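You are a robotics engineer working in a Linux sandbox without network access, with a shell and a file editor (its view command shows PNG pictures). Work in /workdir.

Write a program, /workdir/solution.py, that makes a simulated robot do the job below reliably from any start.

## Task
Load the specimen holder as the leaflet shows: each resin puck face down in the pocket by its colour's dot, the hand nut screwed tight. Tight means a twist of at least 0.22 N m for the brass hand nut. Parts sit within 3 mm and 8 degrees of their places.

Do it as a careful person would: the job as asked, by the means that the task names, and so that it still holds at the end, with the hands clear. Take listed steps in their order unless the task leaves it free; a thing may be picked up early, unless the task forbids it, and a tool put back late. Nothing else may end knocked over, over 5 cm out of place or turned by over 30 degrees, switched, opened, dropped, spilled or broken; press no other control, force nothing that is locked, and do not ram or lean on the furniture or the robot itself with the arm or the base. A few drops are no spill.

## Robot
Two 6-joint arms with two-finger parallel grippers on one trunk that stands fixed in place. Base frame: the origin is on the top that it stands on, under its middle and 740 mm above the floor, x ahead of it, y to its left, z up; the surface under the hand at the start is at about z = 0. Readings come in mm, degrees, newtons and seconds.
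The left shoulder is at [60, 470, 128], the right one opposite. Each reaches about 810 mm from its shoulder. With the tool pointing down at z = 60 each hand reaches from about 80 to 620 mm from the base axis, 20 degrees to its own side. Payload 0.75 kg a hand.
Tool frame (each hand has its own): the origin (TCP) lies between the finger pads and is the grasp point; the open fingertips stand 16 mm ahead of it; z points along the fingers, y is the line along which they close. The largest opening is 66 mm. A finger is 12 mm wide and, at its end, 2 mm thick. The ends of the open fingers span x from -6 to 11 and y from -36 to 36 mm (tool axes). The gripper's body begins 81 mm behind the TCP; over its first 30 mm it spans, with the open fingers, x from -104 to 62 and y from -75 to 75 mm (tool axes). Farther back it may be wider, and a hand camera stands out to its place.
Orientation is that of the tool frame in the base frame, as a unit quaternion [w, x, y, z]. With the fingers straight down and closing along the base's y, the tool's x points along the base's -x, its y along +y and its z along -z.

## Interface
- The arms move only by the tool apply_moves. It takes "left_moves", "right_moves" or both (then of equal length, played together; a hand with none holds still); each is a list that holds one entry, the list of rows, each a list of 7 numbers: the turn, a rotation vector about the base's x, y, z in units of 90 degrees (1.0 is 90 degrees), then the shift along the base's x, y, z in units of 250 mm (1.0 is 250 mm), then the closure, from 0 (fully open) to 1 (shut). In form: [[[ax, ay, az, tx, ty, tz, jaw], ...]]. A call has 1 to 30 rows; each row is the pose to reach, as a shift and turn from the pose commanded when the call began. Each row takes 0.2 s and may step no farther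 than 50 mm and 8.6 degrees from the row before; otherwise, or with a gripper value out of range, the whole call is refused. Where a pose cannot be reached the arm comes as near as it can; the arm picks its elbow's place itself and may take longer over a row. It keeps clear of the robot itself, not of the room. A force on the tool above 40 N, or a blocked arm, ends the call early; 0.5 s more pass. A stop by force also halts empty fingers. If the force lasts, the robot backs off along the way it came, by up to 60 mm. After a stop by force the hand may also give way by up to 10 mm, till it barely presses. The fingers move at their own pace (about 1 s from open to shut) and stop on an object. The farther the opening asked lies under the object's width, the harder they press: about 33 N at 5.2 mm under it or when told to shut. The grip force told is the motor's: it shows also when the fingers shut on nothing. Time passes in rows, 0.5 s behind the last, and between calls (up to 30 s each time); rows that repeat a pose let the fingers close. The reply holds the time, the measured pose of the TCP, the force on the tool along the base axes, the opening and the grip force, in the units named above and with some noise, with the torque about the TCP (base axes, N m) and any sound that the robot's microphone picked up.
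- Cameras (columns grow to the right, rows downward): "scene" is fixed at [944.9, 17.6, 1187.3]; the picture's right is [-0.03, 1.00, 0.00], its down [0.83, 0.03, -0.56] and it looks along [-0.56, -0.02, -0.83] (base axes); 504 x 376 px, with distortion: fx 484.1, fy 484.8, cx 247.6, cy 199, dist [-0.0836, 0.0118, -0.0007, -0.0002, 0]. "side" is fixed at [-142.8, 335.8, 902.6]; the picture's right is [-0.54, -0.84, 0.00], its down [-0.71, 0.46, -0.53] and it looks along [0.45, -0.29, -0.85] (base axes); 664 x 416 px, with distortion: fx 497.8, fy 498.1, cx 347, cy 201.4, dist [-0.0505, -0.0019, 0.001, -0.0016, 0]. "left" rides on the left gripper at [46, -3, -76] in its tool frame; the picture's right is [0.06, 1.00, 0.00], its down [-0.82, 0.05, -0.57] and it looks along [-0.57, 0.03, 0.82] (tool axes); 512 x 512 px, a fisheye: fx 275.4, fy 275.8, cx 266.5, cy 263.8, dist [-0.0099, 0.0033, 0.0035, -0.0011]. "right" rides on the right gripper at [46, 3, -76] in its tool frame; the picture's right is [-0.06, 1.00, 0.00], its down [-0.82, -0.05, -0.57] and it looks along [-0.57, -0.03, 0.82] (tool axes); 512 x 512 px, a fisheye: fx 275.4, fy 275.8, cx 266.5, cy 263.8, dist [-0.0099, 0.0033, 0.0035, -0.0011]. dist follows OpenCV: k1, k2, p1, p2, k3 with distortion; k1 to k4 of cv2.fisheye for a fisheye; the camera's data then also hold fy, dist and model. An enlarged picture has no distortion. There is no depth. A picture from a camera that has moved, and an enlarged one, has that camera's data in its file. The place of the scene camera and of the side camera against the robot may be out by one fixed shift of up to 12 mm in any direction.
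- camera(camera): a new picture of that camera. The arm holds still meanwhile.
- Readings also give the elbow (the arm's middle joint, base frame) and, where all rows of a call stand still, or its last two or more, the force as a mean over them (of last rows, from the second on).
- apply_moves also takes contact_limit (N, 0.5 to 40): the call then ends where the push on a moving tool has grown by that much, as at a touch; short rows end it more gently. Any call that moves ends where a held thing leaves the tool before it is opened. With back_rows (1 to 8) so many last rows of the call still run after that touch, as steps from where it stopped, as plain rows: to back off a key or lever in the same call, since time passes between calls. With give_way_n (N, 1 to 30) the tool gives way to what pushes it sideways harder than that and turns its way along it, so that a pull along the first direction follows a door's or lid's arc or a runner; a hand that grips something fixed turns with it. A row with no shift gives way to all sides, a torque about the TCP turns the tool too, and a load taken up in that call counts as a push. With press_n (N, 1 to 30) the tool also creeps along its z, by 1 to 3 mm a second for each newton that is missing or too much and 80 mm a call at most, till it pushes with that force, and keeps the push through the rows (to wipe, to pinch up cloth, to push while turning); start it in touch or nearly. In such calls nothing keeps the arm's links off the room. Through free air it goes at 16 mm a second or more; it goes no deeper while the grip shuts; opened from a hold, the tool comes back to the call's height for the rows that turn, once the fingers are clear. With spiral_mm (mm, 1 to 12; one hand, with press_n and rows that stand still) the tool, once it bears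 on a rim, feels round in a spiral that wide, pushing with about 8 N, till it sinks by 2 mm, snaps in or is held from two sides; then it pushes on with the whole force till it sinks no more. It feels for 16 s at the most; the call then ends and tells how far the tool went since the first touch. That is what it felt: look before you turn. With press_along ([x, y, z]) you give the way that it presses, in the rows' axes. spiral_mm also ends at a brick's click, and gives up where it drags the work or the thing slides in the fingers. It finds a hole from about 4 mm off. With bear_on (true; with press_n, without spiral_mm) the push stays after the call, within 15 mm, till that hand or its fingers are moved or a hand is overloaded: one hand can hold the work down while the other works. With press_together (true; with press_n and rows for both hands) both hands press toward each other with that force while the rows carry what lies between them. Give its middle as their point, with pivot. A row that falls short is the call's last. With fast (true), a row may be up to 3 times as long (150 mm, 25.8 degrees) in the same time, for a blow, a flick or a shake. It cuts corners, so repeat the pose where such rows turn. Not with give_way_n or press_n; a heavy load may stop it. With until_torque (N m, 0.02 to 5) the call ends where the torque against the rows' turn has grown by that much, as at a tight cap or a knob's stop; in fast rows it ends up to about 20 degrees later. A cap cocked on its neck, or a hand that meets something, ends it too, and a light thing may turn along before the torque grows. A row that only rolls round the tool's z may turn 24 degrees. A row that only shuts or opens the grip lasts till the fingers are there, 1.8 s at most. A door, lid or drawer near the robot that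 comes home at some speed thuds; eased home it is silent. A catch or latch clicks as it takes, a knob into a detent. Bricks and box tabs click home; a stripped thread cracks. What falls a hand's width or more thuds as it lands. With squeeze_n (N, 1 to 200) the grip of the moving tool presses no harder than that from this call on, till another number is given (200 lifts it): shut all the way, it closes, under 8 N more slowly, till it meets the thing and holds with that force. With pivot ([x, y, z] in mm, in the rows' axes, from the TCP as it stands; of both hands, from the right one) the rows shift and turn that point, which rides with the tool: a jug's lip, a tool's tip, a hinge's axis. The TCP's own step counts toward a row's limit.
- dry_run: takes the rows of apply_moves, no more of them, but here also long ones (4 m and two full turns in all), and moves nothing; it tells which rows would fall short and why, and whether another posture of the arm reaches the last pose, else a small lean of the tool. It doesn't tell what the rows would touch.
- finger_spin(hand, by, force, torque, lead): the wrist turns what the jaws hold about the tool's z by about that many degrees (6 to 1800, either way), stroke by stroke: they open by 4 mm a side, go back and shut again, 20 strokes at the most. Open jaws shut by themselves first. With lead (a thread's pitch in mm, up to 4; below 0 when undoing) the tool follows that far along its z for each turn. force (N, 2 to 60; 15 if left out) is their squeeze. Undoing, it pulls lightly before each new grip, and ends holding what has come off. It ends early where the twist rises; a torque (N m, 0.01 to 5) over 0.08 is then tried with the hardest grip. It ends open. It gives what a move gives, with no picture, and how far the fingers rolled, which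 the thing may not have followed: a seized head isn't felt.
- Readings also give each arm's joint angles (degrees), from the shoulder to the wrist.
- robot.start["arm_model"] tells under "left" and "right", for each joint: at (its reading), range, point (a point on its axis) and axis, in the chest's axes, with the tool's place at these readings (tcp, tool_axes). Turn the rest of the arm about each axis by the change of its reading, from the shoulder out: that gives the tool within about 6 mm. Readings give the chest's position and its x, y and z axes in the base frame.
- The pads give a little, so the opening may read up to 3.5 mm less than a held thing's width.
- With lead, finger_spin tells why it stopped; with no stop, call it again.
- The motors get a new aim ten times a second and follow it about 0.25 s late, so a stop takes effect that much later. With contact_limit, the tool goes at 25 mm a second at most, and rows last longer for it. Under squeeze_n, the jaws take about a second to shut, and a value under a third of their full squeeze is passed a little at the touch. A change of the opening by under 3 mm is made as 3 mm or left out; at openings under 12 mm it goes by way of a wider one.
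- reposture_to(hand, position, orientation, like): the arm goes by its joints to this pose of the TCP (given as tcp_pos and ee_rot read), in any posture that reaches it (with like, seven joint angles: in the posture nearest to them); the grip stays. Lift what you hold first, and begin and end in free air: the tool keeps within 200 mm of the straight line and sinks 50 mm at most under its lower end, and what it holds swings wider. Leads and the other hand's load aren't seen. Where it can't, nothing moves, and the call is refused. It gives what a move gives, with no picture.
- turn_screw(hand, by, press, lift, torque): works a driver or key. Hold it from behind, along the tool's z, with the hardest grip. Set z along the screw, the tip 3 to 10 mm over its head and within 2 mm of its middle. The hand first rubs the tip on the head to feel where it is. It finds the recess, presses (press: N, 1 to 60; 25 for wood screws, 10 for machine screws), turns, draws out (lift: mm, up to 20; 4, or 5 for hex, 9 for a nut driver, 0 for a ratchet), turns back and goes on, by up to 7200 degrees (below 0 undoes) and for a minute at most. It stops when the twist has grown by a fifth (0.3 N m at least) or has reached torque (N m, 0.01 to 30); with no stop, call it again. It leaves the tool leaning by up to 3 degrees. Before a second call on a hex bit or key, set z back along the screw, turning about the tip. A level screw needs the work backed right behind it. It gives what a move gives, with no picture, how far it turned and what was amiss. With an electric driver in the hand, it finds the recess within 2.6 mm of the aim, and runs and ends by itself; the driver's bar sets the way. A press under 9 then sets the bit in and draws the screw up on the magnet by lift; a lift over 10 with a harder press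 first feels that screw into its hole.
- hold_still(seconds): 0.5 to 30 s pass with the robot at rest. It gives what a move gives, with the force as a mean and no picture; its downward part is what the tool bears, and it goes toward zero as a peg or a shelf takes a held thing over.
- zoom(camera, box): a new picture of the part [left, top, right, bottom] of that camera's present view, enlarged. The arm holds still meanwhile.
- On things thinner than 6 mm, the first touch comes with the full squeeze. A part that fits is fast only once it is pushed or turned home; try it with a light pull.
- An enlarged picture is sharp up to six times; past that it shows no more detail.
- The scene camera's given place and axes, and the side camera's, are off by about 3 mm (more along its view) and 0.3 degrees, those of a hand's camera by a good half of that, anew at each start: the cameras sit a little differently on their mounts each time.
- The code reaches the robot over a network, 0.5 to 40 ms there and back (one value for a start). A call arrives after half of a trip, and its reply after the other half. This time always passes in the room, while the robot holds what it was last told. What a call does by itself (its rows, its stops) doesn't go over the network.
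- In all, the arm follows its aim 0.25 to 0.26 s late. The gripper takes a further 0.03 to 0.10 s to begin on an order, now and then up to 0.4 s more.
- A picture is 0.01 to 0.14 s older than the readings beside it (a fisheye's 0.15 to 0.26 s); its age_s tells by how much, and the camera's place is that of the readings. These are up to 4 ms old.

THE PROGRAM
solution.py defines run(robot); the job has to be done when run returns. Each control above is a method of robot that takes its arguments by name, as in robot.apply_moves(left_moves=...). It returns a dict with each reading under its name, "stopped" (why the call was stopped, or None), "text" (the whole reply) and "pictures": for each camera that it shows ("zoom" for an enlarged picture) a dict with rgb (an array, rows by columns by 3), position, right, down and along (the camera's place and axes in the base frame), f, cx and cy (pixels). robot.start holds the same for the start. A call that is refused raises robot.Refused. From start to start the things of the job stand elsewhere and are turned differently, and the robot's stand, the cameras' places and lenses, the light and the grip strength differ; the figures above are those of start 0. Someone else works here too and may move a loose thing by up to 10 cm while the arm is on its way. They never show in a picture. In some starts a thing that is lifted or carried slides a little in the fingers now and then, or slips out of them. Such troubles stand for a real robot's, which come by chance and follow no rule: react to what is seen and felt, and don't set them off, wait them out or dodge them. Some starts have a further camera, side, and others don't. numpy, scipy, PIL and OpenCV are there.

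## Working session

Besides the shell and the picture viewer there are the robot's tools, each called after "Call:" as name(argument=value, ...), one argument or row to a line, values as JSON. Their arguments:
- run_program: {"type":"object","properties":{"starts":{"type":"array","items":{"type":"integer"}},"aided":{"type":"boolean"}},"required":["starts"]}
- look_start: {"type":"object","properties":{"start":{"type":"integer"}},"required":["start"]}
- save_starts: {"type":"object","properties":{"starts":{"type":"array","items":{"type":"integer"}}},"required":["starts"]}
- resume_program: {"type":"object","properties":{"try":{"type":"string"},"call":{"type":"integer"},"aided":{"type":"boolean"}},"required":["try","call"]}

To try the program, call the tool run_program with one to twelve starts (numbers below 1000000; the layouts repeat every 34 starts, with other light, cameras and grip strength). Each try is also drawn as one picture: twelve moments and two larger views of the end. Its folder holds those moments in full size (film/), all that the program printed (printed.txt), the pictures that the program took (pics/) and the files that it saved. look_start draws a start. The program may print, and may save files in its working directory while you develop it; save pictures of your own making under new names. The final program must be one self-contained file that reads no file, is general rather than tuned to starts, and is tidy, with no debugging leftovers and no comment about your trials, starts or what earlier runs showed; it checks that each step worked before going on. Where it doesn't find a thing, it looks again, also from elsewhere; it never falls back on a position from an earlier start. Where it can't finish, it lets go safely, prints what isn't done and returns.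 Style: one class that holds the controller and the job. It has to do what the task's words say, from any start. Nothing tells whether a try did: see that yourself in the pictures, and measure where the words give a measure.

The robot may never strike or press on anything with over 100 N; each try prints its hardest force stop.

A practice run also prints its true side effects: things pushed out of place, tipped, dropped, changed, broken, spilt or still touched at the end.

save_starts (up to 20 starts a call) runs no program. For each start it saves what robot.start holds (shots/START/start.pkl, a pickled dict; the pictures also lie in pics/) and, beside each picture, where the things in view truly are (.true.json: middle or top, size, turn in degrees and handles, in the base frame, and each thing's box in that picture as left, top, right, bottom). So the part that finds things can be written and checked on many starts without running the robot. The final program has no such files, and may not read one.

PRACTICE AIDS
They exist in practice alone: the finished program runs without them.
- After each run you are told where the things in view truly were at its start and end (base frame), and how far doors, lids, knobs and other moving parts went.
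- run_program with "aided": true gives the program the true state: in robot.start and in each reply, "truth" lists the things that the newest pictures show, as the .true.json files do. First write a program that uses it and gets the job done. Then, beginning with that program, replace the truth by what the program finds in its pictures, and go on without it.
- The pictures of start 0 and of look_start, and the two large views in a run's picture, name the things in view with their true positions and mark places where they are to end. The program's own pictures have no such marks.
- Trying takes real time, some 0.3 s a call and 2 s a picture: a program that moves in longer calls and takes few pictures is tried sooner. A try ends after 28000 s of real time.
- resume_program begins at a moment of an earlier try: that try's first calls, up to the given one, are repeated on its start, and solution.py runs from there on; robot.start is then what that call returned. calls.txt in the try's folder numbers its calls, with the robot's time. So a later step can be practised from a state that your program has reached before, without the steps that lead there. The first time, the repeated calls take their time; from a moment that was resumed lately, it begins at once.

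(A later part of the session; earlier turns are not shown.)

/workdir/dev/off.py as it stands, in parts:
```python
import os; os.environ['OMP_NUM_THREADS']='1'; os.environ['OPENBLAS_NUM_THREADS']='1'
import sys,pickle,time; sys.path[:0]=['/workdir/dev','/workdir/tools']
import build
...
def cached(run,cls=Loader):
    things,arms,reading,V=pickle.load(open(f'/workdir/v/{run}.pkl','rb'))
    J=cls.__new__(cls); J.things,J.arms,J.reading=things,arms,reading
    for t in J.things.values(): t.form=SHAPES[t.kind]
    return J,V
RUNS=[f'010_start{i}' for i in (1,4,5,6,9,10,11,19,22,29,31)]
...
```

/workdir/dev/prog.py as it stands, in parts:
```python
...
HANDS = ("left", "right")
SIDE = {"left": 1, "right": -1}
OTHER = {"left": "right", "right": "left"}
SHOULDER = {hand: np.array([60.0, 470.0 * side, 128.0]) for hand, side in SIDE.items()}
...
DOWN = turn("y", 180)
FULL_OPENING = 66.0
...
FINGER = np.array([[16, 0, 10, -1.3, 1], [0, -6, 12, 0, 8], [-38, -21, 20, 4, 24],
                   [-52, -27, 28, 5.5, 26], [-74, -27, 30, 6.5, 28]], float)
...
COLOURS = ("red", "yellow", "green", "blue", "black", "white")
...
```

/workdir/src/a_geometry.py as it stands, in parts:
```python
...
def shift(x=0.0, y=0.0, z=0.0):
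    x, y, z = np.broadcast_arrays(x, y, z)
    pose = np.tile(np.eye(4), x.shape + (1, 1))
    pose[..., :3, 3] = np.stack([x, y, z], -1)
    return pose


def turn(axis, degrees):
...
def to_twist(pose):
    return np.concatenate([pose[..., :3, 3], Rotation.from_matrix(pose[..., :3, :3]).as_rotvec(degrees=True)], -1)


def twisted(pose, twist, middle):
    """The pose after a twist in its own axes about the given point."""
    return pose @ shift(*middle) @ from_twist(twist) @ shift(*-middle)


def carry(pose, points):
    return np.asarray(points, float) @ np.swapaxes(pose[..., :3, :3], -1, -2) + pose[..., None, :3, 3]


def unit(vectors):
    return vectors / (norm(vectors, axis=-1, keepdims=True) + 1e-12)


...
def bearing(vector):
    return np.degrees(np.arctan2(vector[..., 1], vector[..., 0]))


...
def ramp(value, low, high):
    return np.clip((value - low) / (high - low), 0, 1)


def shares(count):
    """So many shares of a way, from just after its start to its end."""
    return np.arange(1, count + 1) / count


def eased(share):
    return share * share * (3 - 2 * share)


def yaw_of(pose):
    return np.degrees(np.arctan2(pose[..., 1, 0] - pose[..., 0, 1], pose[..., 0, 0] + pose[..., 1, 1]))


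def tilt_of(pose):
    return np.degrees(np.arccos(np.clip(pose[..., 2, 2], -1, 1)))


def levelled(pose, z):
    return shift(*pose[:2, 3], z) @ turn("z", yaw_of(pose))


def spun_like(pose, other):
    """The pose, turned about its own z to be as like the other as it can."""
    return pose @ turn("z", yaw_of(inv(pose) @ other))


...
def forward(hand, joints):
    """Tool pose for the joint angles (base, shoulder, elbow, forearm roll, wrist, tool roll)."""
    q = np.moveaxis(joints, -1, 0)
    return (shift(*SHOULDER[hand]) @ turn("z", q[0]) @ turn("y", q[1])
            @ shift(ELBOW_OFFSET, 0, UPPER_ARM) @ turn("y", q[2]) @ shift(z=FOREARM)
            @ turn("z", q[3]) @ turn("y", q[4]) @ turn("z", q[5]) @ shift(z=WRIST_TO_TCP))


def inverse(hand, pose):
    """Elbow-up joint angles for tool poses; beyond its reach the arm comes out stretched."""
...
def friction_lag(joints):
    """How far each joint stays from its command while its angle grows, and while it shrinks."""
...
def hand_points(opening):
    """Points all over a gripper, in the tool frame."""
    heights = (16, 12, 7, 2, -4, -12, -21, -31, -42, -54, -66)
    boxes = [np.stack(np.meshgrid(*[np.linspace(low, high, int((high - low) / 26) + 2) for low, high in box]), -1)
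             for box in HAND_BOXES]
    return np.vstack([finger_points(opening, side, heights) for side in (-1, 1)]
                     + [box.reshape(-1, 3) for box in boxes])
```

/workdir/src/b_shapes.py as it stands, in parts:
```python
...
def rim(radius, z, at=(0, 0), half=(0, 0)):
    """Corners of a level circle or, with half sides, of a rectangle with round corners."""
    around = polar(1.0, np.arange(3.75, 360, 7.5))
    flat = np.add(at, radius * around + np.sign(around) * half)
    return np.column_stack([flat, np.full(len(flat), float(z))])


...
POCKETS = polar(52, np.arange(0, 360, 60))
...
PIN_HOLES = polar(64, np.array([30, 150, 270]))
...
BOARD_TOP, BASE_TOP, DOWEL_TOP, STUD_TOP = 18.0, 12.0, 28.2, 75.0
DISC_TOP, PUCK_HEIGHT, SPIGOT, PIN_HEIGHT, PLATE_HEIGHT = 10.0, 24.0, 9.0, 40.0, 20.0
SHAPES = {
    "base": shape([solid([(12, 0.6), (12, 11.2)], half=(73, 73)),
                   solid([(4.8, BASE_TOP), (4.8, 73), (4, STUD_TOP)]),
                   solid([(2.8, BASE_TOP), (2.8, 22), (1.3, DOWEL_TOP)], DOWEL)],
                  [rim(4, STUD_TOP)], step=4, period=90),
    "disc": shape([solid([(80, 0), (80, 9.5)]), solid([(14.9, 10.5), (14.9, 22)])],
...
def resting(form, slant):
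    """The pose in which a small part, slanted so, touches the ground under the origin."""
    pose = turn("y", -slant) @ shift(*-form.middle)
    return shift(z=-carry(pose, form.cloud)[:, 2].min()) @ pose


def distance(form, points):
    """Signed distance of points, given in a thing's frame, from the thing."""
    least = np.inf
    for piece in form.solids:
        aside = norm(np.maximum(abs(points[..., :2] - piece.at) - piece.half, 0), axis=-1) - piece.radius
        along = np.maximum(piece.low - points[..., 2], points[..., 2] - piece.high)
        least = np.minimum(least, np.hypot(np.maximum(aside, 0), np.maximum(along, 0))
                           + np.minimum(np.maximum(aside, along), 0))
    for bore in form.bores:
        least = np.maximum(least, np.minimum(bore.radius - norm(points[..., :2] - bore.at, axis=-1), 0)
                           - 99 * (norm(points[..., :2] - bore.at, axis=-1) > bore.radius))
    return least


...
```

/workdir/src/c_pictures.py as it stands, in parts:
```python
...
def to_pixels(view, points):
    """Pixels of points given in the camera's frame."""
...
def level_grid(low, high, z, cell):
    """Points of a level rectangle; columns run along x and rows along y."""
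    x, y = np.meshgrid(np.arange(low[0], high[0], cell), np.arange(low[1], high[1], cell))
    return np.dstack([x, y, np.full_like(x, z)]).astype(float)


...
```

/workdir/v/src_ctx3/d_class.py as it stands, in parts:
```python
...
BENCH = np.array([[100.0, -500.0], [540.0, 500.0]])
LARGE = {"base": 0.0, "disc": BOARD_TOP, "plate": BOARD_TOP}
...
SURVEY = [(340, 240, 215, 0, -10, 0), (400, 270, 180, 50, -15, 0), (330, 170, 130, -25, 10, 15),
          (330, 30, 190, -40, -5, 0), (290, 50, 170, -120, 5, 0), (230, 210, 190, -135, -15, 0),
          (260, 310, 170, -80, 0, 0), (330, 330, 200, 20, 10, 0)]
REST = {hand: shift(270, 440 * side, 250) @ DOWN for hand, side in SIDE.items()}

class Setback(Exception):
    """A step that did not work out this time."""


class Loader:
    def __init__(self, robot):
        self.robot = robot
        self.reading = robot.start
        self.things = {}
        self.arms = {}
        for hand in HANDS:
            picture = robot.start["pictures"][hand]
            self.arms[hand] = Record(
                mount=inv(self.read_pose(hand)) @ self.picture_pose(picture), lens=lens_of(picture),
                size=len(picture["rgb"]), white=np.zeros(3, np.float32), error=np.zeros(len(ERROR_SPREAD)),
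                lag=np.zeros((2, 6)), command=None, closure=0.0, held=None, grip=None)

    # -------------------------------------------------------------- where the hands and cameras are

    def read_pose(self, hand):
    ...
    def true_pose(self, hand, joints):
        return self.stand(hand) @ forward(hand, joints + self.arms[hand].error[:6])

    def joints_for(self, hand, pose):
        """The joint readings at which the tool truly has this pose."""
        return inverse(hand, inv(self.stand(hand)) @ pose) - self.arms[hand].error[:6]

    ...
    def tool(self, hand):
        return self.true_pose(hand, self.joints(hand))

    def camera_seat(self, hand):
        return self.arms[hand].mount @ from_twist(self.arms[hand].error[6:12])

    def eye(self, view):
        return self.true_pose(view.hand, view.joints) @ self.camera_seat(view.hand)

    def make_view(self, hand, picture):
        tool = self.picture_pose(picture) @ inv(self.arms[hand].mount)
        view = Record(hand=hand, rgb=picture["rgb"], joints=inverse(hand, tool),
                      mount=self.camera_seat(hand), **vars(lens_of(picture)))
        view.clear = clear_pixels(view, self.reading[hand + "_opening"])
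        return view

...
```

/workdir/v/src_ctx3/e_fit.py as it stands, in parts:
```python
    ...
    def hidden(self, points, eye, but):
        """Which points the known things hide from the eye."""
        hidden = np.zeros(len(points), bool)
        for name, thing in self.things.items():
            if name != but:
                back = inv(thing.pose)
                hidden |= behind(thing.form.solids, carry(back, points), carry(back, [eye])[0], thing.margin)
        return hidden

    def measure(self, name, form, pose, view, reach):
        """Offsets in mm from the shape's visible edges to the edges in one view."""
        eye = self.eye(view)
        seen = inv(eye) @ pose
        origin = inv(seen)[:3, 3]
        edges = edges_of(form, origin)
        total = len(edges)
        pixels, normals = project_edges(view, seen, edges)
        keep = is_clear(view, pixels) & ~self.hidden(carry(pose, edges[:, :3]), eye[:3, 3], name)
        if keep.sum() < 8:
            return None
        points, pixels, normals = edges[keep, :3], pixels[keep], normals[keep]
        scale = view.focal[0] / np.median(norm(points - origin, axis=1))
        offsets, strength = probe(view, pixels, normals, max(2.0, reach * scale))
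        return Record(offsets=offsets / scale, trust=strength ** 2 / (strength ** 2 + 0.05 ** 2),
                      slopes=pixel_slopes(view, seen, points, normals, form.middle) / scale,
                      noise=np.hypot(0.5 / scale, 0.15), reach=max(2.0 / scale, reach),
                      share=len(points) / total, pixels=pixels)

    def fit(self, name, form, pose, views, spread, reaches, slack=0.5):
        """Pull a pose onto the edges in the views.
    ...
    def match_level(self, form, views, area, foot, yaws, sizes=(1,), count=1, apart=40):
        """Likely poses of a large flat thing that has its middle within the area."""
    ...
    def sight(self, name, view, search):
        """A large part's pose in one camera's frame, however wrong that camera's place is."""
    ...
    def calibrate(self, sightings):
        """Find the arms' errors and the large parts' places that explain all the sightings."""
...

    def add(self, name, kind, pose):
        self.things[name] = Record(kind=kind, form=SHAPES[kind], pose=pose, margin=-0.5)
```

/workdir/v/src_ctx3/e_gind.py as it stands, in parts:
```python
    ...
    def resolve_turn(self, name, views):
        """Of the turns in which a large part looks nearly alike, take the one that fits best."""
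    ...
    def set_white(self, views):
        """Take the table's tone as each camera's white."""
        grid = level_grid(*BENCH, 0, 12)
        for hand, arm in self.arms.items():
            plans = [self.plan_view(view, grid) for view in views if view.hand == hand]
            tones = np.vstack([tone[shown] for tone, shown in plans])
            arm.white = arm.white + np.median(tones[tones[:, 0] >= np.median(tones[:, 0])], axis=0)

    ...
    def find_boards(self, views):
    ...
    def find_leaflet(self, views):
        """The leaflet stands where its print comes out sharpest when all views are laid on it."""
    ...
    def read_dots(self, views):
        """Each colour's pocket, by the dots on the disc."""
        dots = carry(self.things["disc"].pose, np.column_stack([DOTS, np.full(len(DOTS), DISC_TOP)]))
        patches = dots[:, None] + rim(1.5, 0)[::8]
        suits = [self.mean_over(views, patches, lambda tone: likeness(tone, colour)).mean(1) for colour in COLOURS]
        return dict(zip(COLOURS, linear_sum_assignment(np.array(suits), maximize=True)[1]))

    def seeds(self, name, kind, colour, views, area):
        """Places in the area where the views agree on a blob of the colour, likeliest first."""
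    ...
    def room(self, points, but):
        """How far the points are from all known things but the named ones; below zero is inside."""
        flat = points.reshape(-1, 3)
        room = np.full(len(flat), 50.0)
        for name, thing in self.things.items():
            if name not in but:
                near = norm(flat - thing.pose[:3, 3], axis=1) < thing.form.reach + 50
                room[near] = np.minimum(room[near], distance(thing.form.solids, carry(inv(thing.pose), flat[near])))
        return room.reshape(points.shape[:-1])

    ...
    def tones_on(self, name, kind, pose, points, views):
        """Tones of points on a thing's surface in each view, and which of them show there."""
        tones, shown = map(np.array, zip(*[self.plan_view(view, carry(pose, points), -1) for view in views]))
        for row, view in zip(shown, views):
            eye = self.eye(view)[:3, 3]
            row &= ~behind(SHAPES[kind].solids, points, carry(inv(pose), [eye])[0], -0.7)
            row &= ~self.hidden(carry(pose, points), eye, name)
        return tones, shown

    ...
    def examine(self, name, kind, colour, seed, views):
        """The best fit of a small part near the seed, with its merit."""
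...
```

```bash
cd /workdir; rm -f .gitignore
python3 - <<'E'
def sub(f,a,b,n=1):
    s=open(f).read(); assert a in s,(f,a); open(f,'w').write(s.replace(a,b,n))
f='src/b_shapes.py'
sub(f,'''    for bore in form.bores:
        least = np.maximum(least, np.minimum(bore.radius - norm(points[..., :2] - bore.at, axis=-1), 0)
                           - 99 * (norm(points[..., :2] - bore.at, axis=-1) > bore.radius))
''','''    inside = np.flatnonzero(least < 0)
    for bore in form.bores:
        least[inside[norm(points[inside, :2] - bore.at, axis=1) < bore.radius]] = 0
''')
f='src/e_gind.py'
sub(f,'distance(thing.form.solids, carry','distance(thing.form, carry')
f='src/e_fit.py'
sub(f,'''        """Which points the known things hide from the eye."""''','''        """Which points the known things, but for the named ones, hide from the eye."""''')
sub(f,'if name != but:','if name not in but:')
sub(f,'eye[:3, 3], name)','eye[:3, 3], (name, view.hand, "trunk"))')
sub(f,'''    def add(self, name, kind, pose):
        self.things[name] = Record(kind=kind, form=SHAPES[kind], pose=pose, margin=-0.5)''','''    def add(self, name, kind, pose):
        self.things[name] = Record(kind=kind, form=SHAPES[kind], pose=pose, margin=3 if kind == "hand" else -0.5)''')
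sub('src/e_gind.py','eye, name)','eye, (name, view.hand, "trunk"))')
f='src/d_class.py'
sub(f,'''                lag=np.zeros((2, 6)), command=None, closure=0.0, held=None, grip=None)
''','''                command=None, closure=0.0, held=None, grip=None)
            self.add(hand, "hand", self.tool(hand))
        self.add("trunk", "trunk", np.eye(4))
''')
sub(f,'''        self.things = {}
''','''        self.things = {}
        self.seated = ["base"]
        self.pockets = {}
''')
sub(f,'''class Setback(''','''# Where the middle of a picture lies in the tool frame, for a close look and for one from afar.
CLOSE, AFAR = np.array([-26.0, 0, 78]), np.array([-205.0, 0, 135])

PINS = ("first pin", "second pin", "third pin")
PUCKS = tuple(colour + " puck" for colour in COLOURS)
STAGES = (("disc",), PUCKS, PINS, ("plate",), ("nut",))

# For each kind of part: its width in the fingers, the heights at which it can be gripped, how far
# the tool may lean from its axis to put it in, how far it slides in, and the slants to set it down at.
HANDLING = {
    "disc": Record(width=30, heights=(17.5, 20), lean=45, entry=63, slants=(0,)),
    "plate": Record(width=30, heights=(13.5, 16), lean=45, entry=39, slants=(0,)),
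    "puck": Record(width=30, heights=(17.5, 20, 12, 6.5), lean=35, entry=10, slants=(0, 12, 24, 90, 180)),
    "pin": Record(width=12, heights=(27,), lean=60, entry=9, slants=(0, 90)),
    "nut": Record(width=36, heights=(10, 7), lean=0, entry=19, slants=(0, 12, 24, 90, 180)),
}
AROUND = turn("z", np.arange(0, 360, 15))
GAPS = np.array([9, 5.5, 3.5])
HOVER = 45.0


class Setback(''')
E
cat > src/f_motion.py <<'E'

    # -------------------------------------------------------------- moving

    def call(self, control, **arguments):
        reply = getattr(self.robot, control)(**arguments)
        if "left_tcp_pos" in reply:
            self.reading = reply
            for hand, arm in self.arms.items():
                self.things[hand].pose = self.tool(hand)
                if arm.held:
                    self.things[arm.held].pose = self.things[hand].pose @ arm.grip
        return reply

    def resync(self, hand):
        """Command the pose that the hand has, so that its command is known."""
        joints = self.joints(hand)
        command = forward(hand, joints - friction_lag(joints).mean(0))
        x, y, z, w = Rotation.from_matrix(command[:3, :3]).as_quat().tolist()
        self.call("reposture_to", hand=hand, position=command[:3, 3].tolist(), orientation=[w, x, y, z],
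                  like=list(self.reading[hand + "_joint angles"]))
        self.arms[hand].command = command

    def rows(self, hand, poses):
        arm = self.arms[hand]
        turns = Rotation.from_matrix(poses[:, :3, :3] @ arm.command[:3, :3].T).as_rotvec(degrees=True)
        shifts = poses[:, :3, 3] - arm.command[:3, 3]
        return {hand + "_moves": [np.column_stack([turns / 90, shifts / 250,
                                                   np.full(len(poses), arm.closure)]).tolist()]}

    def send(self, hand, commands, **limits):
        """Play joint commands. A move that is stopped or falls short raises Setback."""
        arm = self.arms[hand]
        commands = np.vstack([inverse(hand, arm.command), commands])
        while True:
            poses = forward(hand, commands)
            steps = to_twist(inv(poses[:-1]) @ poses[1:])
            long = np.flatnonzero((norm(steps[:, :3], axis=1) > 48) | (norm(steps[:, 3:], axis=1) > 8.3))
            if not len(long):
                break
            commands = np.insert(commands, long + 1, (commands[long] + commands[long + 1]) / 2, axis=0)
        for batch in np.array_split(poses[1:], (len(poses) + 28) // 30):
            reply = self.call("apply_moves", **self.rows(hand, batch), **limits)
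            arm.command = batch[-1]
            trouble = reply["stopped"] or next((key for key in reply if "out of reach" in key), None)
            if trouble:
                self.resync(hand)
                raise Setback(f"the {hand} hand stopped: {trouble}")

    def follow(self, hand, path):
        """Lead the joints along a path, commanding ahead of each by what its friction holds back."""
        before = np.vstack([self.joints(hand)] * 2 + [path])[:-2]
        sense = np.clip((path - before) / 0.03, -1, 1)
        rising, falling = np.moveaxis(friction_lag(path), 1, 0)
        commands = path - rising * (1 + sense) / 2 - falling * (1 - sense) / 2
        self.send(hand, np.vstack([commands, commands[-1]]))

    def crowding(self, hand, tools, opening, but=(), wish=5.0):
        """For each tool pose, a cost that grows where the hand and its load have less room than wished."""
        arm = self.arms[hand]
        points = hand_points(round(opening))
        need = 1 + 0.06 * (FINGER[0, 0] - points[:, 2])
        if arm.held and wish > 10:
            load = carry(arm.grip, self.things[arm.held].form.cloud[::6])
            points, need = np.vstack([points, load]), np.r_[need, np.ones(len(load))]
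        points = carry(tools, points)
        slack = np.minimum(self.room(points, (hand, arm.held, *but)), points[..., 2]) - need
        return 0.15 * (ramp(slack, wish, 0) ** 2).sum(-1) + 1000 * (slack.min(-1) < 0)

    def travel(self, hand, target):
        """Swing the arm to a tool pose, in an arc that is high enough to clear everything."""
        start, end = self.joints(hand), self.joints_for(hand, target)

        def arc(hop, count):
            share = shares(count)[:, None]
            return start + (end - start) * eased(share) - np.sin(np.pi * share) * [0, hop, 0, 0, 0, 0]

        opening = self.reading[hand + "_opening"]
        hop = min((1, 4, 8, 14, 22), key=lambda hop: hop / 4 + self.crowding(
            hand, self.true_pose(hand, arc(hop, 20)), opening, wish=35).sum())
        poses = forward(hand, np.vstack([start, arc(hop, 20)]))
        steps = to_twist(inv(poses[:-1]) @ poses[1:])
        pace = np.maximum(norm(steps[:, :3], axis=1) / 40, norm(steps[:, 3:], axis=1) / 8).max()
        self.follow(hand, arc(hop, int(20 * pace) + 3))

    def rise(self, hand, height):
        """Go straight up by the height, or as far as the arm reaches."""
        path = self.joints_for(hand, shift(z=height * eased(shares(int(height / 9) + 2))) @ self.tool(hand))
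        within = path[:, 2] > 24
        if within.any():
            self.follow(hand, path[within])

    def miss(self, hand, target):
        """The twist, in the base's axes, that takes the fingertips to where the target pose has them."""
        tips = shift(z=FINGER[0, 0] + 6 * bool(self.arms[hand].held))
        now, target = self.tool(hand) @ tips, target @ tips
        turning = Rotation.from_matrix(target[:3, :3] @ now[:3, :3].T).as_rotvec(degrees=True)
        return np.r_[target[:3, 3] - now[:3, 3], turning]

    def nudge(self, hand, twist):
        """Move the command by a twist about the fingertips, in the base's axes."""
        now = self.tool(hand)
        tips = carry(now, [[0, 0, FINGER[0, 0]]])[0]
        step = self.joints_for(hand, twisted(np.eye(4), twist, tips) @ now) - self.joints(hand)
        count = int(norm(twist[:3]) / 6) + 1
        self.send(hand, inverse(hand, self.arms[hand].command) + step * shares(count)[:, None])

    def lower(self, hand, target, entry=0.0, guided=False, tolerance=0.6):
        """Go straight down to the target, lining up before coming within the entry height of it.

        A guided tool is left to its guide below that height. Gives the height at which the tool
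        ended, which is above zero where something held it up.
        """
        pressed = waited = 0.0
        miss = self.miss(hand, target)
        for _ in range(70):
            height, aside = -miss[2], norm(miss[:2])
            inside = height < entry - 1.5
            lined_up = inside or aside < tolerance + 0.05 * waited and norm(miss[3:]) < 0.8 + 0.05 * waited
            if height < 1 and lined_up or pressed > 9:
                break
            above = height - entry - 3
            if lined_up:
                drop = max(min(0.6 * height + 0.3, 3 + 2 * inside), 0.55 * above)
            else:
                drop = 0.55 * max(above, -3)
                waited += above < 4
            gain = 0.0 if guided and inside else 0.8
            self.nudge(hand, np.r_[gain * miss[:2], -drop, 0.4 * miss[3:]])
            miss = self.miss(hand, target)
            pressed = max(0.0, pressed + drop - (height + miss[2])) * (-miss[2] < entry + 3)
        if pressed > 3:
            self.nudge(hand, np.array([0, 0, pressed - 2, 0, 0, 0]))
        return -miss[2]

    def set_fingers(self, hand, opening):
        """Open the fingers to so many mm, or with 0 shut them; gives the opening reached."""
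        arm = self.arms[hand]
        closure = float(np.clip(1 - opening / FULL_OPENING, 0, 1))
        if closure != arm.closure:
            arm.closure = closure
            self.send(hand, [inverse(hand, arm.command)] * 3)
        return self.reading[hand + "_opening"]

    def park(self, hand):
        if norm(self.miss(hand, REST[hand])[:3]) > 40:
            self.travel(hand, REST[hand])

    # -------------------------------------------------------------- looking

    def picture(self, hand, centre=None, radius=None):
        """A whole picture of the hand's camera, or an enlarged one of a ball in the room."""
        if radius is None:
            return self.make_view(hand, self.call("camera", camera=hand)["pictures"][hand])
        lens, size = self.arms[hand].lens, self.arms[hand].size
        seen = carry(inv(self.tool(hand) @ self.camera_seat(hand)), [centre])[0]
        half = np.clip(lens.focal[0] * radius / norm(seen), size / 12, size / 2 - 1)
        middle = np.clip(to_pixels(lens, seen), half, size - half)
        box = [int(value) for value in np.r_[middle - half, middle + half]]
        return self.make_view(hand, self.call("zoom", camera=hand, box=box)["pictures"]["zoom"])

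    def look(self, hand, centre, radius, count=2, aim=CLOSE):
        """Pictures of a ball in the room from directions that differ."""
        if not self.arms[hand].held:
            self.set_fingers(hand, FULL_OPENING)
        leans = np.array([turn("y", -ahead) @ turn("x", aside) for ahead in (-12, 0, 12, 27) for aside in (-25, 0, 25)])
        tools = (shift(*centre) @ AROUND[:, None] @ leans @ DOWN @ shift(*-aim)).reshape(-1, 4, 4)
        rays = unit((tools @ self.arms[hand].mount)[:, :3, 3] - centre)
        joints = self.joints_for(hand, tools)
        cost = self.strain(hand, joints) + ((rays[:, 2] - 0.74) / 0.08) ** 2 + (tilt_of(tools) / 25) ** 2
        likely = cost < 25
        cost[likely] += self.crowding(hand, tools[likely], FULL_OPENING, wish=30)
        views = []
        for _ in range(count):
            best = np.argmin(cost + abs(joints - self.joints(hand)).max(1) / 40)
            if cost[best] > 500 or not likely[best]:
                break
            self.travel(hand, tools[best])
            views.append(self.picture(hand, centre, radius))
            cost += 25 * ramp(rays @ rays[best], 0.55, 1)
        return views
E
cat > src/g_plan.py <<'E'

    # -------------------------------------------------------------- planning

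    def strain(self, hand, joints):
        return strain(hand, joints, np.array([[0, 0], self.things[OTHER[hand]].pose[:2, 3]]))

    def goals(self, name):
        """The poses in which a part counts as loaded."""
        kind, disc = self.things[name].kind, self.things["disc"].pose
        if kind == "disc":
            return (self.things["base"].pose @ shift(z=BASE_TOP))[None]
        if kind == "puck":
            return (disc @ shift(*POCKETS[self.pockets[name]]))[None]
        if kind == "plate":
            return disc @ shift(z=PUCK_HEIGHT) @ turn("z", np.array([0, 120, 240]))
        if kind == "nut":
            return (disc @ shift(z=PUCK_HEIGHT + PLATE_HEIGHT))[None]
        holes = disc @ shift(*PIN_HOLES.T, DISC_TOP - SPIGOT)
        others = [self.things[pin].pose[:3, 3] for pin in PINS if pin in self.seated and pin != name]
        return np.array([hole for hole in holes if all(norm(hole[:3, 3] - other) > 20 for other in others)])

    def turned_goals(self, name):
        goals = self.goals(name)
        return goals if name in LARGE else (goals[:, None] @ AROUND).reshape(-1, 4, 4)

    def grips(self, name, final):
        """Tool poses in a part's frame, each with its cost, cheapest first."""
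        kind = self.things[name].kind
        way = HANDLING[kind]
        if final and kind == "nut":
            return [(0.0, shift(z=10) @ DOWN @ shift(z=-8))]
        limit = way.lean if final or name in LARGE else 180
        leans = [lean for lean in range(-limit, limit + 1, 5) if lean % 10 == 0 or name not in LARGE]
        found = [(0.3 * rank + 0.4 * (depth - 10) + final * (lean / 20) ** 2,
                  about @ shift(z=height) @ turn("y", -lean) @ DOWN @ shift(-4, 0, -depth))
                 for (rank, height), depth, lean, about in product(
                     enumerate(way.heights), (10, 12.5, 14.5) if kind == "pin" else (10, 12.5), leans,
                     AROUND if name in LARGE else AROUND[:1])]
        return sorted(found, key=lambda grip: grip[0])

    def stance(self, hand, name, tools, hover, but=(), extra=0.0, bound=200.0):
        """The cheapest of the tool poses that the arm can come down to, with the opening for it."""
        cost = extra + (tilt_of(tools) / 35) ** 2
        index = np.flatnonzero((tilt_of(tools) < 62) & (cost < bound))
        if not len(index):
            return None
        low, high = self.joints_for(hand, shift(z=np.array([[0], [hover]])) @ tools[index])
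        cost = cost[index] + np.maximum(self.strain(hand, low), self.strain(hand, high))
        cost[abs(low - high).max(1) > 40] = np.inf
        order = np.argsort(cost)[:min(24, (cost < bound).sum())]
        if not len(order):
            return None
        openings = HANDLING[self.things[name].kind].width + 2 * GAPS
        costs = cost[order] + [self.crowding(hand, tools[index[order]], opening, but) for opening in openings]
        gap, best = np.unravel_index(np.argmin(costs), costs.shape)
        if costs[gap, best] >= bound:
            return None
        chosen = index[order[best]]
        return Record(index=chosen, tool=tools[chosen], opening=openings[gap], cost=costs[gap, best])

    def hover_over(self, name):
        """How far above its goal a part hangs clear of the whole holder."""
        foot = self.goals(name)[0][2, 3] - self.things["base"].pose[2, 3]
        return STUD_TOP + 16 - foot

    def best_move(self, name, final, places, hover, extra=0.0):
        """The cheapest way for one hand to take a part to one of the places."""
        pose = self.things[name].pose
        if name not in LARGE:
            pose = spun_like(pose, turn("z", bearing(pose[:3, 2])) @ turn("y", tilt_of(pose)))
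        picks = pose[None] if name in LARGE else pose @ AROUND
        best, bound = None, 200.0
        for (cost, grip), hand in product(self.grips(name, final), HANDS):
            if cost >= bound:
                break
            pick = self.stance(hand, name, picks @ grip, HOVER, bound=bound - cost)
            place = pick and self.stance(hand, name, places @ grip, hover, [name], extra, bound - cost - pick.cost)
            if place:
                bound = cost + pick.cost + place.cost
                best = Record(hand=hand, pick=pick, place=place, final=final, cost=bound)
        return best

    def spots(self, name):
        """A few free places on the table or a board, each with its cost."""
        thing = self.things[name]
        grid = np.vstack([level_grid((160, -460), (460, 461), z, 20).reshape(-1, 3) for z in (0, BOARD_TOP)])
        radius = thing.form.solids[0].radius
        free = self.room(grid + [0, 0, 45], [name, *HANDS]) > 44.5
        free &= self.room(grid[:, None] + rim(radius + 25, 25)[::4], [name, *HANDS]).min(1) > 24.5
        free &= (grid[:, 2] == 0) | (self.room(grid[:, None] + rim(radius + 12, -3)[::4], [name]).max(1) < 0)
        grid = grid[free]
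        reach = np.array([norm(grid[:, :2] - SHOULDER[hand][:2], axis=1) for hand in HANDS])
        onward = np.array([norm(self.goals(name)[0][:2, 3] - SHOULDER[hand][:2]) for hand in HANDS])
        cost = (abs(reach - 380) / 100 + 8 * ramp(reach, 480, 560) + 10 * ramp(onward, 550, 640)[:, None]).min(0)
        cost += norm(grid - thing.pose[:3, 3], axis=1) / 200
        found = []
        for index in np.argsort(cost):
            if len(found) < 6 and all(norm(grid[index] - spot) > 85 for spot, _ in found):
                found.append((grid[index], cost[index]))
        return found

    def rests(self, name):
        """Poses to set a part down in, each with its cost: the nearer to upright, the cheaper."""
        thing = self.things[name]
        slants = [side * slant for slant in HANDLING[thing.kind].slants for side in (1, -1)[:1 + bool(slant % 180)]]
        rests = [(shift(*spot) @ AROUND @ resting(thing.form, slant), cost + abs(slant) * (0.1 if abs(slant) < 45 else 0.7))
                 for (spot, cost), slant in product(self.spots(name), slants)]
        if not rests:
            raise Setback("there is no free place to set it down")
        return np.concatenate([poses for poses, _ in rests]), np.repeat([cost for _, cost in rests], len(AROUND))

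    def plan(self, name):
        """Take a part straight to its goal if one hand can, else set it down better."""
        move = self.best_move(name, True, self.turned_goals(name), self.hover_over(name))
        if not move:
            places, costs = self.rests(name)
            move = self.best_move(name, False, places, HOVER, costs)
        if not move:
            raise Setback("neither hand can get at it")
        return move
E
cat > src/h_job.py <<'E'

    # -------------------------------------------------------------- keeping track of things

    def survey(self):
        """Look over the bench with both hands, calibrate the arms and find all the things."""
        for hand in HANDS:
            self.resync(hand)
            self.park(hand)
        views = []
        for hand, side in SIDE.items():
            for x, y, z, yaw, ahead, aside in SURVEY:
                self.travel(hand, shift(x, side * y, z) @ turn("z", side * yaw) @ turn("y", -ahead)
                            @ turn("x", side * aside) @ DOWN)
                views.append(self.picture(hand))
            self.park(hand)
        self.interpret(views)

    def interpret(self, views):
        sightings = []
        for view in views:
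            new = [found for name in LARGE if (found := self.sight(name, view, True))]
            if new:
                sightings += new
                self.calibrate(sightings)
        for name in LARGE:
            self.resolve_turn(name, views)
        self.calibrate([found for view, name in product(views, LARGE) if (found := self.sight(name, view, False))])
        self.set_white(views)
        self.find_boards(views)
        self.find_leaflet(views)
        self.pockets = self.read_dots(views)
        for name in PUCKS + ("nut",) + PINS:
            found = self.find_small(name, views, BENCH)
            self.add(name, kind_of(name), found.pose)

    def find_small(self, name, views, area):
        best = Record(merit=0.0)
        for seed in self.seeds(name, kind_of(name), colour_of(name), views, area):
            best = max(best, self.examine(name, kind_of(name), colour_of(name), seed, views), key=lambda fit: fit.merit)
            if best.merit > 0.75:
                break
        return best

    def middle(self, name):
        thing = self.things[name]
        return carry(thing.pose, [thing.form.middle])[0]

    def nearer_hand(self, point):
        return min(HANDS, key=lambda hand: norm(point - SHOULDER[hand]))

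    def shift_thing(self, name, pose):
        """Give a thing a new pose; what is loaded moves with the holder."""
        change = pose @ inv(self.things[name].pose)
        for other in self.seated if name in self.seated else [name]:
            self.things[other].pose = change @ self.things[other].pose

    def anchor(self):
        """The uppermost large part of the holder."""
        return [name for name in self.seated if name in LARGE][-1]

    def track(self, name, views):
        """Refit a large part that stands level; tells whether the views show it where it was."""
        thing = self.things[name]
        found = self.fit(name, thing.form, levelled(thing.pose, thing.pose[2, 3]), views,
                         [3, 3, 1, 0.3, 0.3, 2], (5, 4, 3, 2, 1.5, 1))
        if found.quality > 0.55:
            self.shift_thing(name, found.pose)
        return found.quality > 0.55

    def search_large(self, hand, name):
        """Find a large part again that has been moved."""
        thing = self.things[name]
        views = self.look(hand, self.middle(name), None, aim=AFAR)
        guesses = self.match_level(thing.form, views, thing.pose[:2, 3] + np.array([[-130], [130]]), thing.pose[2, 3],
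                                   yaw_of(thing.pose) + np.arange(-28, 29, 4), count=2)
        fits = [self.fit(name, thing.form, guess, views, [4, 4, 1, 0.3, 0.3, 3], (5, 4, 3, 2, 1.5, 1))
                for guess in guesses]
        best = max(fits, key=lambda fit: fit.quality)
        if best.quality < 0.55:
            raise Setback(f"the {name} is not to be seen")
        self.shift_thing(name, best.pose)

    def locate(self, name):
        """Look closely at a part, and search for it if it is not where it was."""
        thing, centre = self.things[name], self.middle(name)
        hand = self.nearer_hand(centre)
        self.park(OTHER[hand])
        if name in LARGE:
            if not self.track(name, self.look(hand, centre, 110, aim=CLOSE + [-30, 0, 70])):
                self.search_large(hand, name)
            return
        views = self.look(hand, centre, 45, 2 if tilt_of(thing.pose) < 10 else 3)
        found = self.examine(name, thing.kind, colour_of(name), centre, views)
        if found.merit < 0.5:
            views = self.look(hand, centre, None, 3, CLOSE + [-30, 0, 70])
            found = self.find_small(name, views, centre[:2] + np.array([[-130], [130]]))
        if found.merit < 0.5:
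            raise Setback("it is not to be seen")
        thing.pose = found.pose

    def refit(self, name, pose, views, spread, lean):
        """Fit a part that is within about the spread and the lean of the pose."""
        spin = lean if name in LARGE else 0.01
        return self.fit(name, self.things[name].form, pose, views, [spread] * 3 + [lean, lean, spin],
                        (4, 3, 2, 1.5, 1, 0.8), 0.3)

    # -------------------------------------------------------------- taking and putting

    def pick(self, name, move):
        hand, arm, thing = move.hand, self.arms[move.hand], self.things[name]
        self.park(OTHER[hand])
        self.set_fingers(hand, FULL_OPENING)
        grip = inv(thing.pose) @ move.pick.tool
        self.travel(hand, shift(z=HOVER) @ move.pick.tool)
        view = self.picture(hand, self.middle(name), thing.form.solids[0].radius + 25)
        found = self.refit(name, thing.pose, [view], 1.0, 0.5)
        moved = found.pose[:3, 3] - thing.pose[:3, 3]
        if found.quality < 0.5 or norm(moved) > 4:
            raise Setback("it is no longer where it was")
        thing.pose = found.pose
        self.set_fingers(hand, move.pick.opening)
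        target = shift(*moved) @ move.pick.tool
        if self.lower(hand, target, entry=15, tolerance=0.8) > 3.5:
            raise Setback("the fingers did not get down beside it")
        width = HANDLING[thing.kind].width
        if not width - 5 < self.set_fingers(hand, 0) < width + 2:
            raise Setback("the fingers did not close on it as they should")
        arm.held, arm.grip = name, inv(self.tool(hand)) @ thing.pose
        arm.grip[1, 3] -= carry(arm.grip, [[0, 0, grip[2, 3]]])[0, 1]
        self.rise(hand, HOVER)

    def let_go(self, hand, opening):
        self.arms[hand].held = None
        self.set_fingers(hand, opening)
        self.rise(hand, HOVER)

    def set_down(self, move):
        self.travel(move.hand, shift(z=HOVER) @ move.place.tool)
        self.lower(move.hand, shift(z=-2) @ move.place.tool, entry=10, guided=True, tolerance=2)
        self.let_go(move.hand, move.place.opening)

    def gauge(self, hand, name):
        """Measure the holder and the part in the hand in the same pictures."""
        arm, thing, anchor = self.arms[hand], self.things[name], self.anchor()
        watcher = OTHER[hand] if name in LARGE else hand
        if name in LARGE:
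            views = self.look(watcher, (self.middle(name) + self.middle(anchor)) / 2, 135, aim=AFAR)
        else:
            views = [self.picture(hand, self.middle(name) - [0, 0, 10], 65)]
        if not self.track(anchor, views):
            self.search_large(watcher, anchor)
            return False
        found = self.refit(name, thing.pose, views, 2.0, 3.0)
        if found.quality < 0.4:
            raise Setback("it does not sit in the fingers as it should")
        arm.grip, thing.pose = inv(self.tool(hand)) @ found.pose, found.pose
        return True

    def line_up(self, hand, name):
        """Bring the held part over its goal; gives the stance that puts it in."""
        arm, hover = self.arms[hand], self.hover_over(name)
        for _ in range(4):
            stance = self.stance(hand, name, self.turned_goals(name) @ inv(arm.grip), hover)
            if not stance:
                break
            self.travel(hand, shift(z=hover) @ stance.tool)
            if self.gauge(hand, name):
                stance.tool = self.turned_goals(name)[stance.index] @ inv(arm.grip)
                if norm(self.miss(hand, stance.tool)[:2]) < 10:
                    return stance
        raise Setback("the hand cannot bring it over its place")

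    def insert(self, hand, name):
        arm, entry = self.arms[hand], HANDLING[self.things[name].kind].entry
        stance = self.line_up(hand, name)
        for _ in range(3):
            if entry < 15:
                self.lower(hand, shift(z=entry + 12) @ stance.tool, tolerance=1.5)
                if not self.gauge(hand, name):
                    break
            goal = self.turned_goals(name)[stance.index]
            height = self.lower(hand, goal @ inv(arm.grip), entry, guided=True)
            if name == "nut":
                return self.screw(hand)
            if height < 4:
                return self.let_go(hand, stance.opening)
            self.rise(hand, entry + 16 - height)
            if entry >= 15 and not self.gauge(hand, name):
                break
        raise Setback("it does not go in")

    def screw(self, hand):
        raise NotImplementedError

    def confirm(self, name, views):
        """Count a part as loaded if the views show it at its goal."""
        thing = self.things[name]
        goal = min(self.goals(name), key=lambda goal: norm(to_twist(inv(goal) @ thing.pose)[[0, 1, 2, 5][:3 + (name in LARGE)]]))
        found = self.refit(name, goal, views, 2.0, 3.0)
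        off = to_twist(inv(goal) @ found.pose)
        if found.quality > 0.5 and norm(off[:3]) < 2 and norm(off[3:]) < 4:
            thing.pose = goal
            self.seated.append(name)

    def work_on(self, name):
        hand = next((hand for hand, arm in self.arms.items() if arm.held == name), None)
        if not hand:
            self.locate(name)
            move = self.plan(name)
            hand = move.hand
            self.pick(name, move)
            if not move.final:
                return self.set_down(move)
        self.insert(hand, name)
        if name in LARGE:
            self.park(OTHER[hand])
        self.set_fingers(hand, FULL_OPENING)
        views = [self.picture(hand, self.middle(name), 130 if name in LARGE else 70)]
        if name not in LARGE:
            self.track(self.anchor(), views)
        self.confirm(name, views)
E
python3 - <<'E'
def sub(f,a,b,n=1):
    s=open(f).read(); assert a in s,(f,a); open(f,'w').write(s.replace(a,b,n))
import os; os.chdir('/workdir')
sub('src/d_class.py','class Setback(','''def kind_of(name):
    return name.split()[-1]


def colour_of(name):
    return name.split()[0] if name in PUCKS else "brass"


class Setback(''')
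sub('src/e_gind.py','return dict(zip(COLOURS, linear','return dict(zip(PUCKS, linear')
sub('src/e_gind.py','''"""Each colour's pocket''','''"""Each puck's pocket''')
E
cat > dev/t11.py <<'E'
from off import *
# offline planner test on cached surveys
def prep(run):
    J,V=cached(run+'_all'); old=J.things; J.things={}
    ren={**{c:c+' puck' for c in COLOURS},'pin1':PINS[0],'pin2':PINS[1],'pin3':PINS[2]}
    for n,t in old.items(): J.things[ren.get(n,n)]=t
    for h in HANDS: J.add(h,'hand',REST[h])
    J.add('trunk','trunk',np.eye(4)); J.seated=['base']; J.pockets={n:i for i,n in enumerate(PUCKS)}
    return J,V
def lean(T): return '%.0f(%+.0f)'%(tilt_of(T),-np.degrees(np.arcsin(T[2,0])))
def sim(J):
    for stage in STAGES:
        for name in sorted(stage,key=lambda n:-tilt_of(J.things[n].pose)):
            for k in range(4):
                t0=time.time(); th=J.things[name]; tl=tilt_of(th.pose)
                try: m=J.plan(name)
                except Setback as e: print('  !!',name,e,'tilt %.0f'%tl,th.pose[:3,3]); th.pose=J.goals(name)[0]; J.seated.append(name); break
                grip=inv(m.pick.tool)@th.pose; new=m.place.tool@grip
                if tl>10 or m.cost>8 or not m.final or time.time()-t0>1: print('  %-12s %-5s T%3.0f'%(name,m.hand,tl),'final' if m.final else 'rest T%.0f %s'%(tilt_of(new),new[:3,3].round()),'cost %.1f (%.1f %.1f)'%(m.cost,m.pick.cost,m.place.cost),'lean',lean(m.pick.tool),lean(m.place.tool),'open',m.pick.opening,m.place.opening,'t %.1f'%(time.time()-t0))
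                if m.final: th.pose=new; J.seated.append(name); break
                if tilt_of(new)<45: c=carry(new,[th.form.middle])[0]; new=shift(c[0],c[1],carry(new,th.form.cloud)[:,2].min())
                th.pose=new
if __name__=='__main__':
  for run in sys.argv[1:] or RUNS:
    J,V=prep(run); print(run,J.things['base'].pose[:2,3]); sim(J)
E
python3 dev/t11.py 010_start1 010_start10 010_start29
```

```text
010_start1 [303.03  -9.41]
  !! disc there is no free place to set it down tilt 0 [378.3  191.24  17.98]
  !! blue puck neither hand can get at it tilt 92 [ 252.8  -126.02   14.33]
  !! green puck neither hand can get at it tilt 2 [209.29 353.35   0.59]
  !! red puck neither hand can get at it tilt 2 [ 237.68 -255.01   17.31]
  !! yellow puck neither hand can get at it tilt 2 [241.41 158.13  17.47]
  !! white puck neither hand can get at it tilt 2 [ 231.38 -343.17   18.29]
  !! black puck neither hand can get at it tilt 1 [250.46 245.05  17.34]
  !! first pin neither hand can get at it tilt 1 [375.58 313.     8.48]
  !! third pin neither hand can get at it tilt 1 [356.57 343.6   -1.12]
  !! second pin neither hand can get at it tilt 0 [320.09 312.93   8.42]
  !! plate neither hand can get at it tilt 0 [ 371.14 -244.76   17.96]
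  !! nut neither hand can get at it tilt 55 [ 326.65 -382.18   11.25]
010_start10 [315.49 -53.82]
  !! disc neither hand can get at it tilt 0 [373.03 153.64  17.97]
  !! blue puck neither hand can get at it tilt 88 [ 258.8  -187.94   14.59]
  !! white puck neither hand can get at it tilt 2 [ 245.35 -372.5    17.86]
  !! green puck neither hand can get at it tilt 2 [190.6  295.41  -1.08]
  !! red puck neither hand can get at it tilt 2 [ 244.7  -289.09   16.88]
  !! black puck neither hand can get at it tilt 1 [241.57 176.44  17.43]
  !! yellow puck neither hand can get at it tilt 1 [241.86 108.29  16.96]
  !! third pin neither hand can get at it tilt 91 [282.78 298.36   5.59]
  !! second pin neither hand can get at it tilt 1 [429.78 265.44   8.71]
  !! first pin neither hand can get at it tilt 1 [423.77 318.58  -1.67]
  !! plate neither hand can get at it tilt 0 [ 373.43 -272.75   17.92]
  !! nut neither hand can get at it tilt 1 [ 441.4  -401.55   17.47]
010_start29 [303.99 -13.84]
  !! disc there is no free place to set it down tilt 0 [375.17 207.06  17.94]
  !! green puck neither hand can get at it tilt 89 [197.03 303.67  14.34]
  !! white puck neither hand can get at it tilt 84 [ 195.2  -343.94   11.05]
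  !! red puck neither hand can get at it tilt 2 [ 249.4  -248.46   17.69]
  !! black puck neither hand can get at it tilt 2 [251.83 224.72  18.  ]
  !! yellow puck neither hand can get at it tilt 2 [244.08 118.49  17.95]
  !! blue puck neither hand can get at it tilt 1 [ 270.58 -176.67   17.95]
  !! third pin neither hand can get at it tilt 89 [279.41 344.06   2.36]
  !! second pin neither hand can get at it tilt 4 [459.27 337.17   8.37]
  !! first pin neither hand can get at it tilt 0 [330.2  311.54   8.73]
  !! plate neither hand can get at it tilt 0 [ 380.44 -221.36   17.96]
  !! nut neither hand can get at it tilt 1 [ 340.83 -334.68   16.85]
```

```bash
cd /workdir; cat > v/x.py <<'E'
import sys; sys.path[:0]=['/workdir/dev']
from t11 import *
J,V=prep('010_start1'); n='yellow puck'; h='left'
T=J.things[n].pose@AROUND@J.grips(n,True)[0][1]
q=J.joints_for(h,T); print(q[::3]); print(J.strain(h,q)); print(J.crowding(h,T,48))
P=carry(T[0],hand_points(48)); print(P[:,2].min())
for k,t in J.things.items(): print(k,distance(t.form,carry(inv(t.pose),P)).min())
E
python3 v/x.py
```

```text
[[ -56.79   11.41  112.46   -4.88   57.87  -54.46]
 [ -56.71   10.93  113.16   -4.88   57.66  -99.38]
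 [ -57.     10.52  113.72   -4.89   57.49 -144.65]
 [ -57.48   10.44  113.83   -4.9    57.46  169.88]
 [ -57.87   10.72  113.4    -4.9    57.58  124.48]
 [ -57.94   11.21  112.7    -4.9    57.8    79.41]
 [ -57.65   11.61  112.14   -4.89   57.97   34.68]
 [ -57.18   11.69  112.03   -4.88   58.     -9.85]]
[0.27 0.35 0.42 0.5  0.57 0.65 0.75 2.57  inf  inf 1.5  0.7  0.62 0.55 0.47 0.4  0.32 0.25 0.17 0.1  0.02 0.05 0.12 0.2 ]
[0. 0. 0. 0. 0. 0. 0. 0. 0. 0. 0. 0. 0. 0. 0. 0. 0. 0. 0. 0. 0. 0. 0. 0.]
28.71151108888169
base 59.441024502376
disc 48.78249229164817
plate 283.11326414761277
left board 10.712776030458684
right board 247.2134749101599
leaflet 186.59006812214847
red puck 331.8401634483829
yellow puck 7.72201575564981
green puck 141.41045502929774
blue puck 205.2670748447837
black puck 38.12422352595887
white puck 417.51476131771045
nut 469.6113321905029
first pin 143.29815632507993
second pin 111.52367837476896
third pin 155.2570904889407
left 174.98521088782283
right 480.4917107101734
trunk 179.3934849720594
```

```bash
cd /workdir; python3 - <<'E'
def sub(f,a,b,n=1):
    s=open(f).read(); assert a in s,(f,a); open(f,'w').write(s.replace(a,b,n))
sub('src/a_geometry.py','def levelled(','''def lean_of(tool):
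    return 180 - tilt_of(tool)


def levelled(''')
sub('src/g_plan.py','tilt_of(tools)','lean_of(tools)',9)
sub('src/f_motion.py','tilt_of(tools)','lean_of(tools)',9)
sub('dev/t11.py',"%(tilt_of(T),","%(lean_of(T),")
E
python3 dev/t11.py
```

```text
010_start1 [303.03  -9.41]
  blue puck    left  T 92 rest T24 [161.  75.   6.] cost 6.0 (1.1 4.8) lean 32(+32) 36(-36) open 48.0 48.0 t 4.2
  nut          right T 55 final cost 3.7 (3.7 0.0) lean 55(+55) 0(+0) open 54.0 54.0 t 0.0
010_start4 [305.07 -19.82]
  green puck   left  T 91 rest T12 [358. 239.  21.] cost 8.1 (2.0 5.1) lean 30(-25) 53(+53) open 41.0 48.0 t 3.0
010_start5 [348.02   0.87]
  blue puck    right T 91 rest T0 [ 160. -100.    0.] cost 8.1 (1.2 6.8) lean 36(-36) 55(+55) open 48.0 48.0 t 4.1
  green puck   left  T  2 final cost 2.8 (0.8 0.7) lean 18(+18) 20(+20) open 48.0 41.0 t 1.1
  third pin    left  T 89 final cost 12.9 (2.4 2.5) lean 39(-39) 50(+50) open 30.0 23.0 t 0.3
010_start6 [310.55 -25.31]
  third pin    left  T 90 final cost 13.4 (2.8 2.5) lean 40(-40) 50(+50) open 30.0 19.0 t 0.3
  nut          right T 31 final cost 1.1 (1.1 0.0) lean 31(-21) 0(+0) open 54.0 54.0 t 0.0
010_start9 [250.39   0.38]
  nut          right T 88 rest T12 [ 418. -339.   21.] cost 5.2 (1.4 3.8) lean 36(-32) 43(+43) open 54.0 43.0 t 1.8
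010_start10 [315.49 -53.82]
  disc         left  T  0 final cost 2.1 (0.4 1.2) lean 10(+10) 10(+10) open 48.0 48.0 t 1.5
  blue puck    right T 88 rest T0 [ 160. -100.   -0.] cost 4.8 (1.0 3.9) lean 33(-33) 55(+55) open 48.0 48.0 t 3.8
  yellow puck  right T  1 final cost 2.4 (0.4 0.7) lean 19(+19) 20(+20) open 48.0 37.0 t 1.3
  third pin    left  T 91 final cost 13.1 (2.7 2.4) lean 41(-41) 50(+50) open 30.0 19.0 t 0.3
010_start11 [301.76 -21.5 ]
  yellow puck  right T 92 rest T0 [ 440. -460.    0.] cost 7.3 (2.4 4.9) lean 47(+47) 45(-45) open 48.0 48.0 t 3.6
  nut          right T 88 rest T0 [ 420. -340.   18.] cost 5.3 (2.7 2.6) lean 43(+43) 45(-45) open 54.0 43.0 t 2.0
010_start19 [360.81  -8.68]
  disc         left  T  0 final cost 1.6 (0.8 0.2) lean 10(+10) 10(+10) open 48.0 48.0 t 1.0
  nut          right T123 rest T24 [ 401. -304.   23.] cost 8.4 (1.8 6.6) lean 40(-37) 61(+61) open 54.0 54.0 t 2.3
010_start22 [316.98 -19.49]
  yellow puck  left  T 91 rest T0 [ 160. -100.    0.] cost 5.3 (1.3 3.9) lean 36(-36) 55(+55) open 48.0 48.0 t 3.7
  nut          right T 89 rest T12 [ 442. -461.    3.] cost 4.9 (1.7 3.2) lean 34(+34) 43(-43) open 54.0 54.0 t 1.8
010_start29 [303.99 -13.84]
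  green puck   left  T 89 final cost 8.9 (3.9 1.6) lean 55(+51) 35(-35) open 41.0 48.0 t 0.2
  white puck   right T 84 rest T24 [ 439. -445.    6.] cost 8.9 (1.9 7.0) lean 16(-4) 56(+56) open 41.0 48.0 t 3.1
  third pin    left  T 89 rest T90 [136.   6.   6.] cost 70.3 (2.2 66.4) lean 4(-4) 5(-5) open 30.0 30.0 t 1.4
  third pin    right T 90 rest T0 [ 260. -160.   18.] cost 8.0 (2.3 3.9) lean 35(+35) 55(-55) open 30.0 30.0 t 2.0
010_start31 [294.11  11.88]
  blue puck    left  T 91 rest T12 [318. 179.  21.] cost 6.6 (1.1 4.9) lean 31(+31) 48(-48) open 48.0 48.0 t 4.2
  nut          right T 88 rest T0 [ 400. -300.   18.] cost 4.6 (2.1 2.5) lean 43(+43) 45(-45) open 54.0 43.0 t 1.9
```

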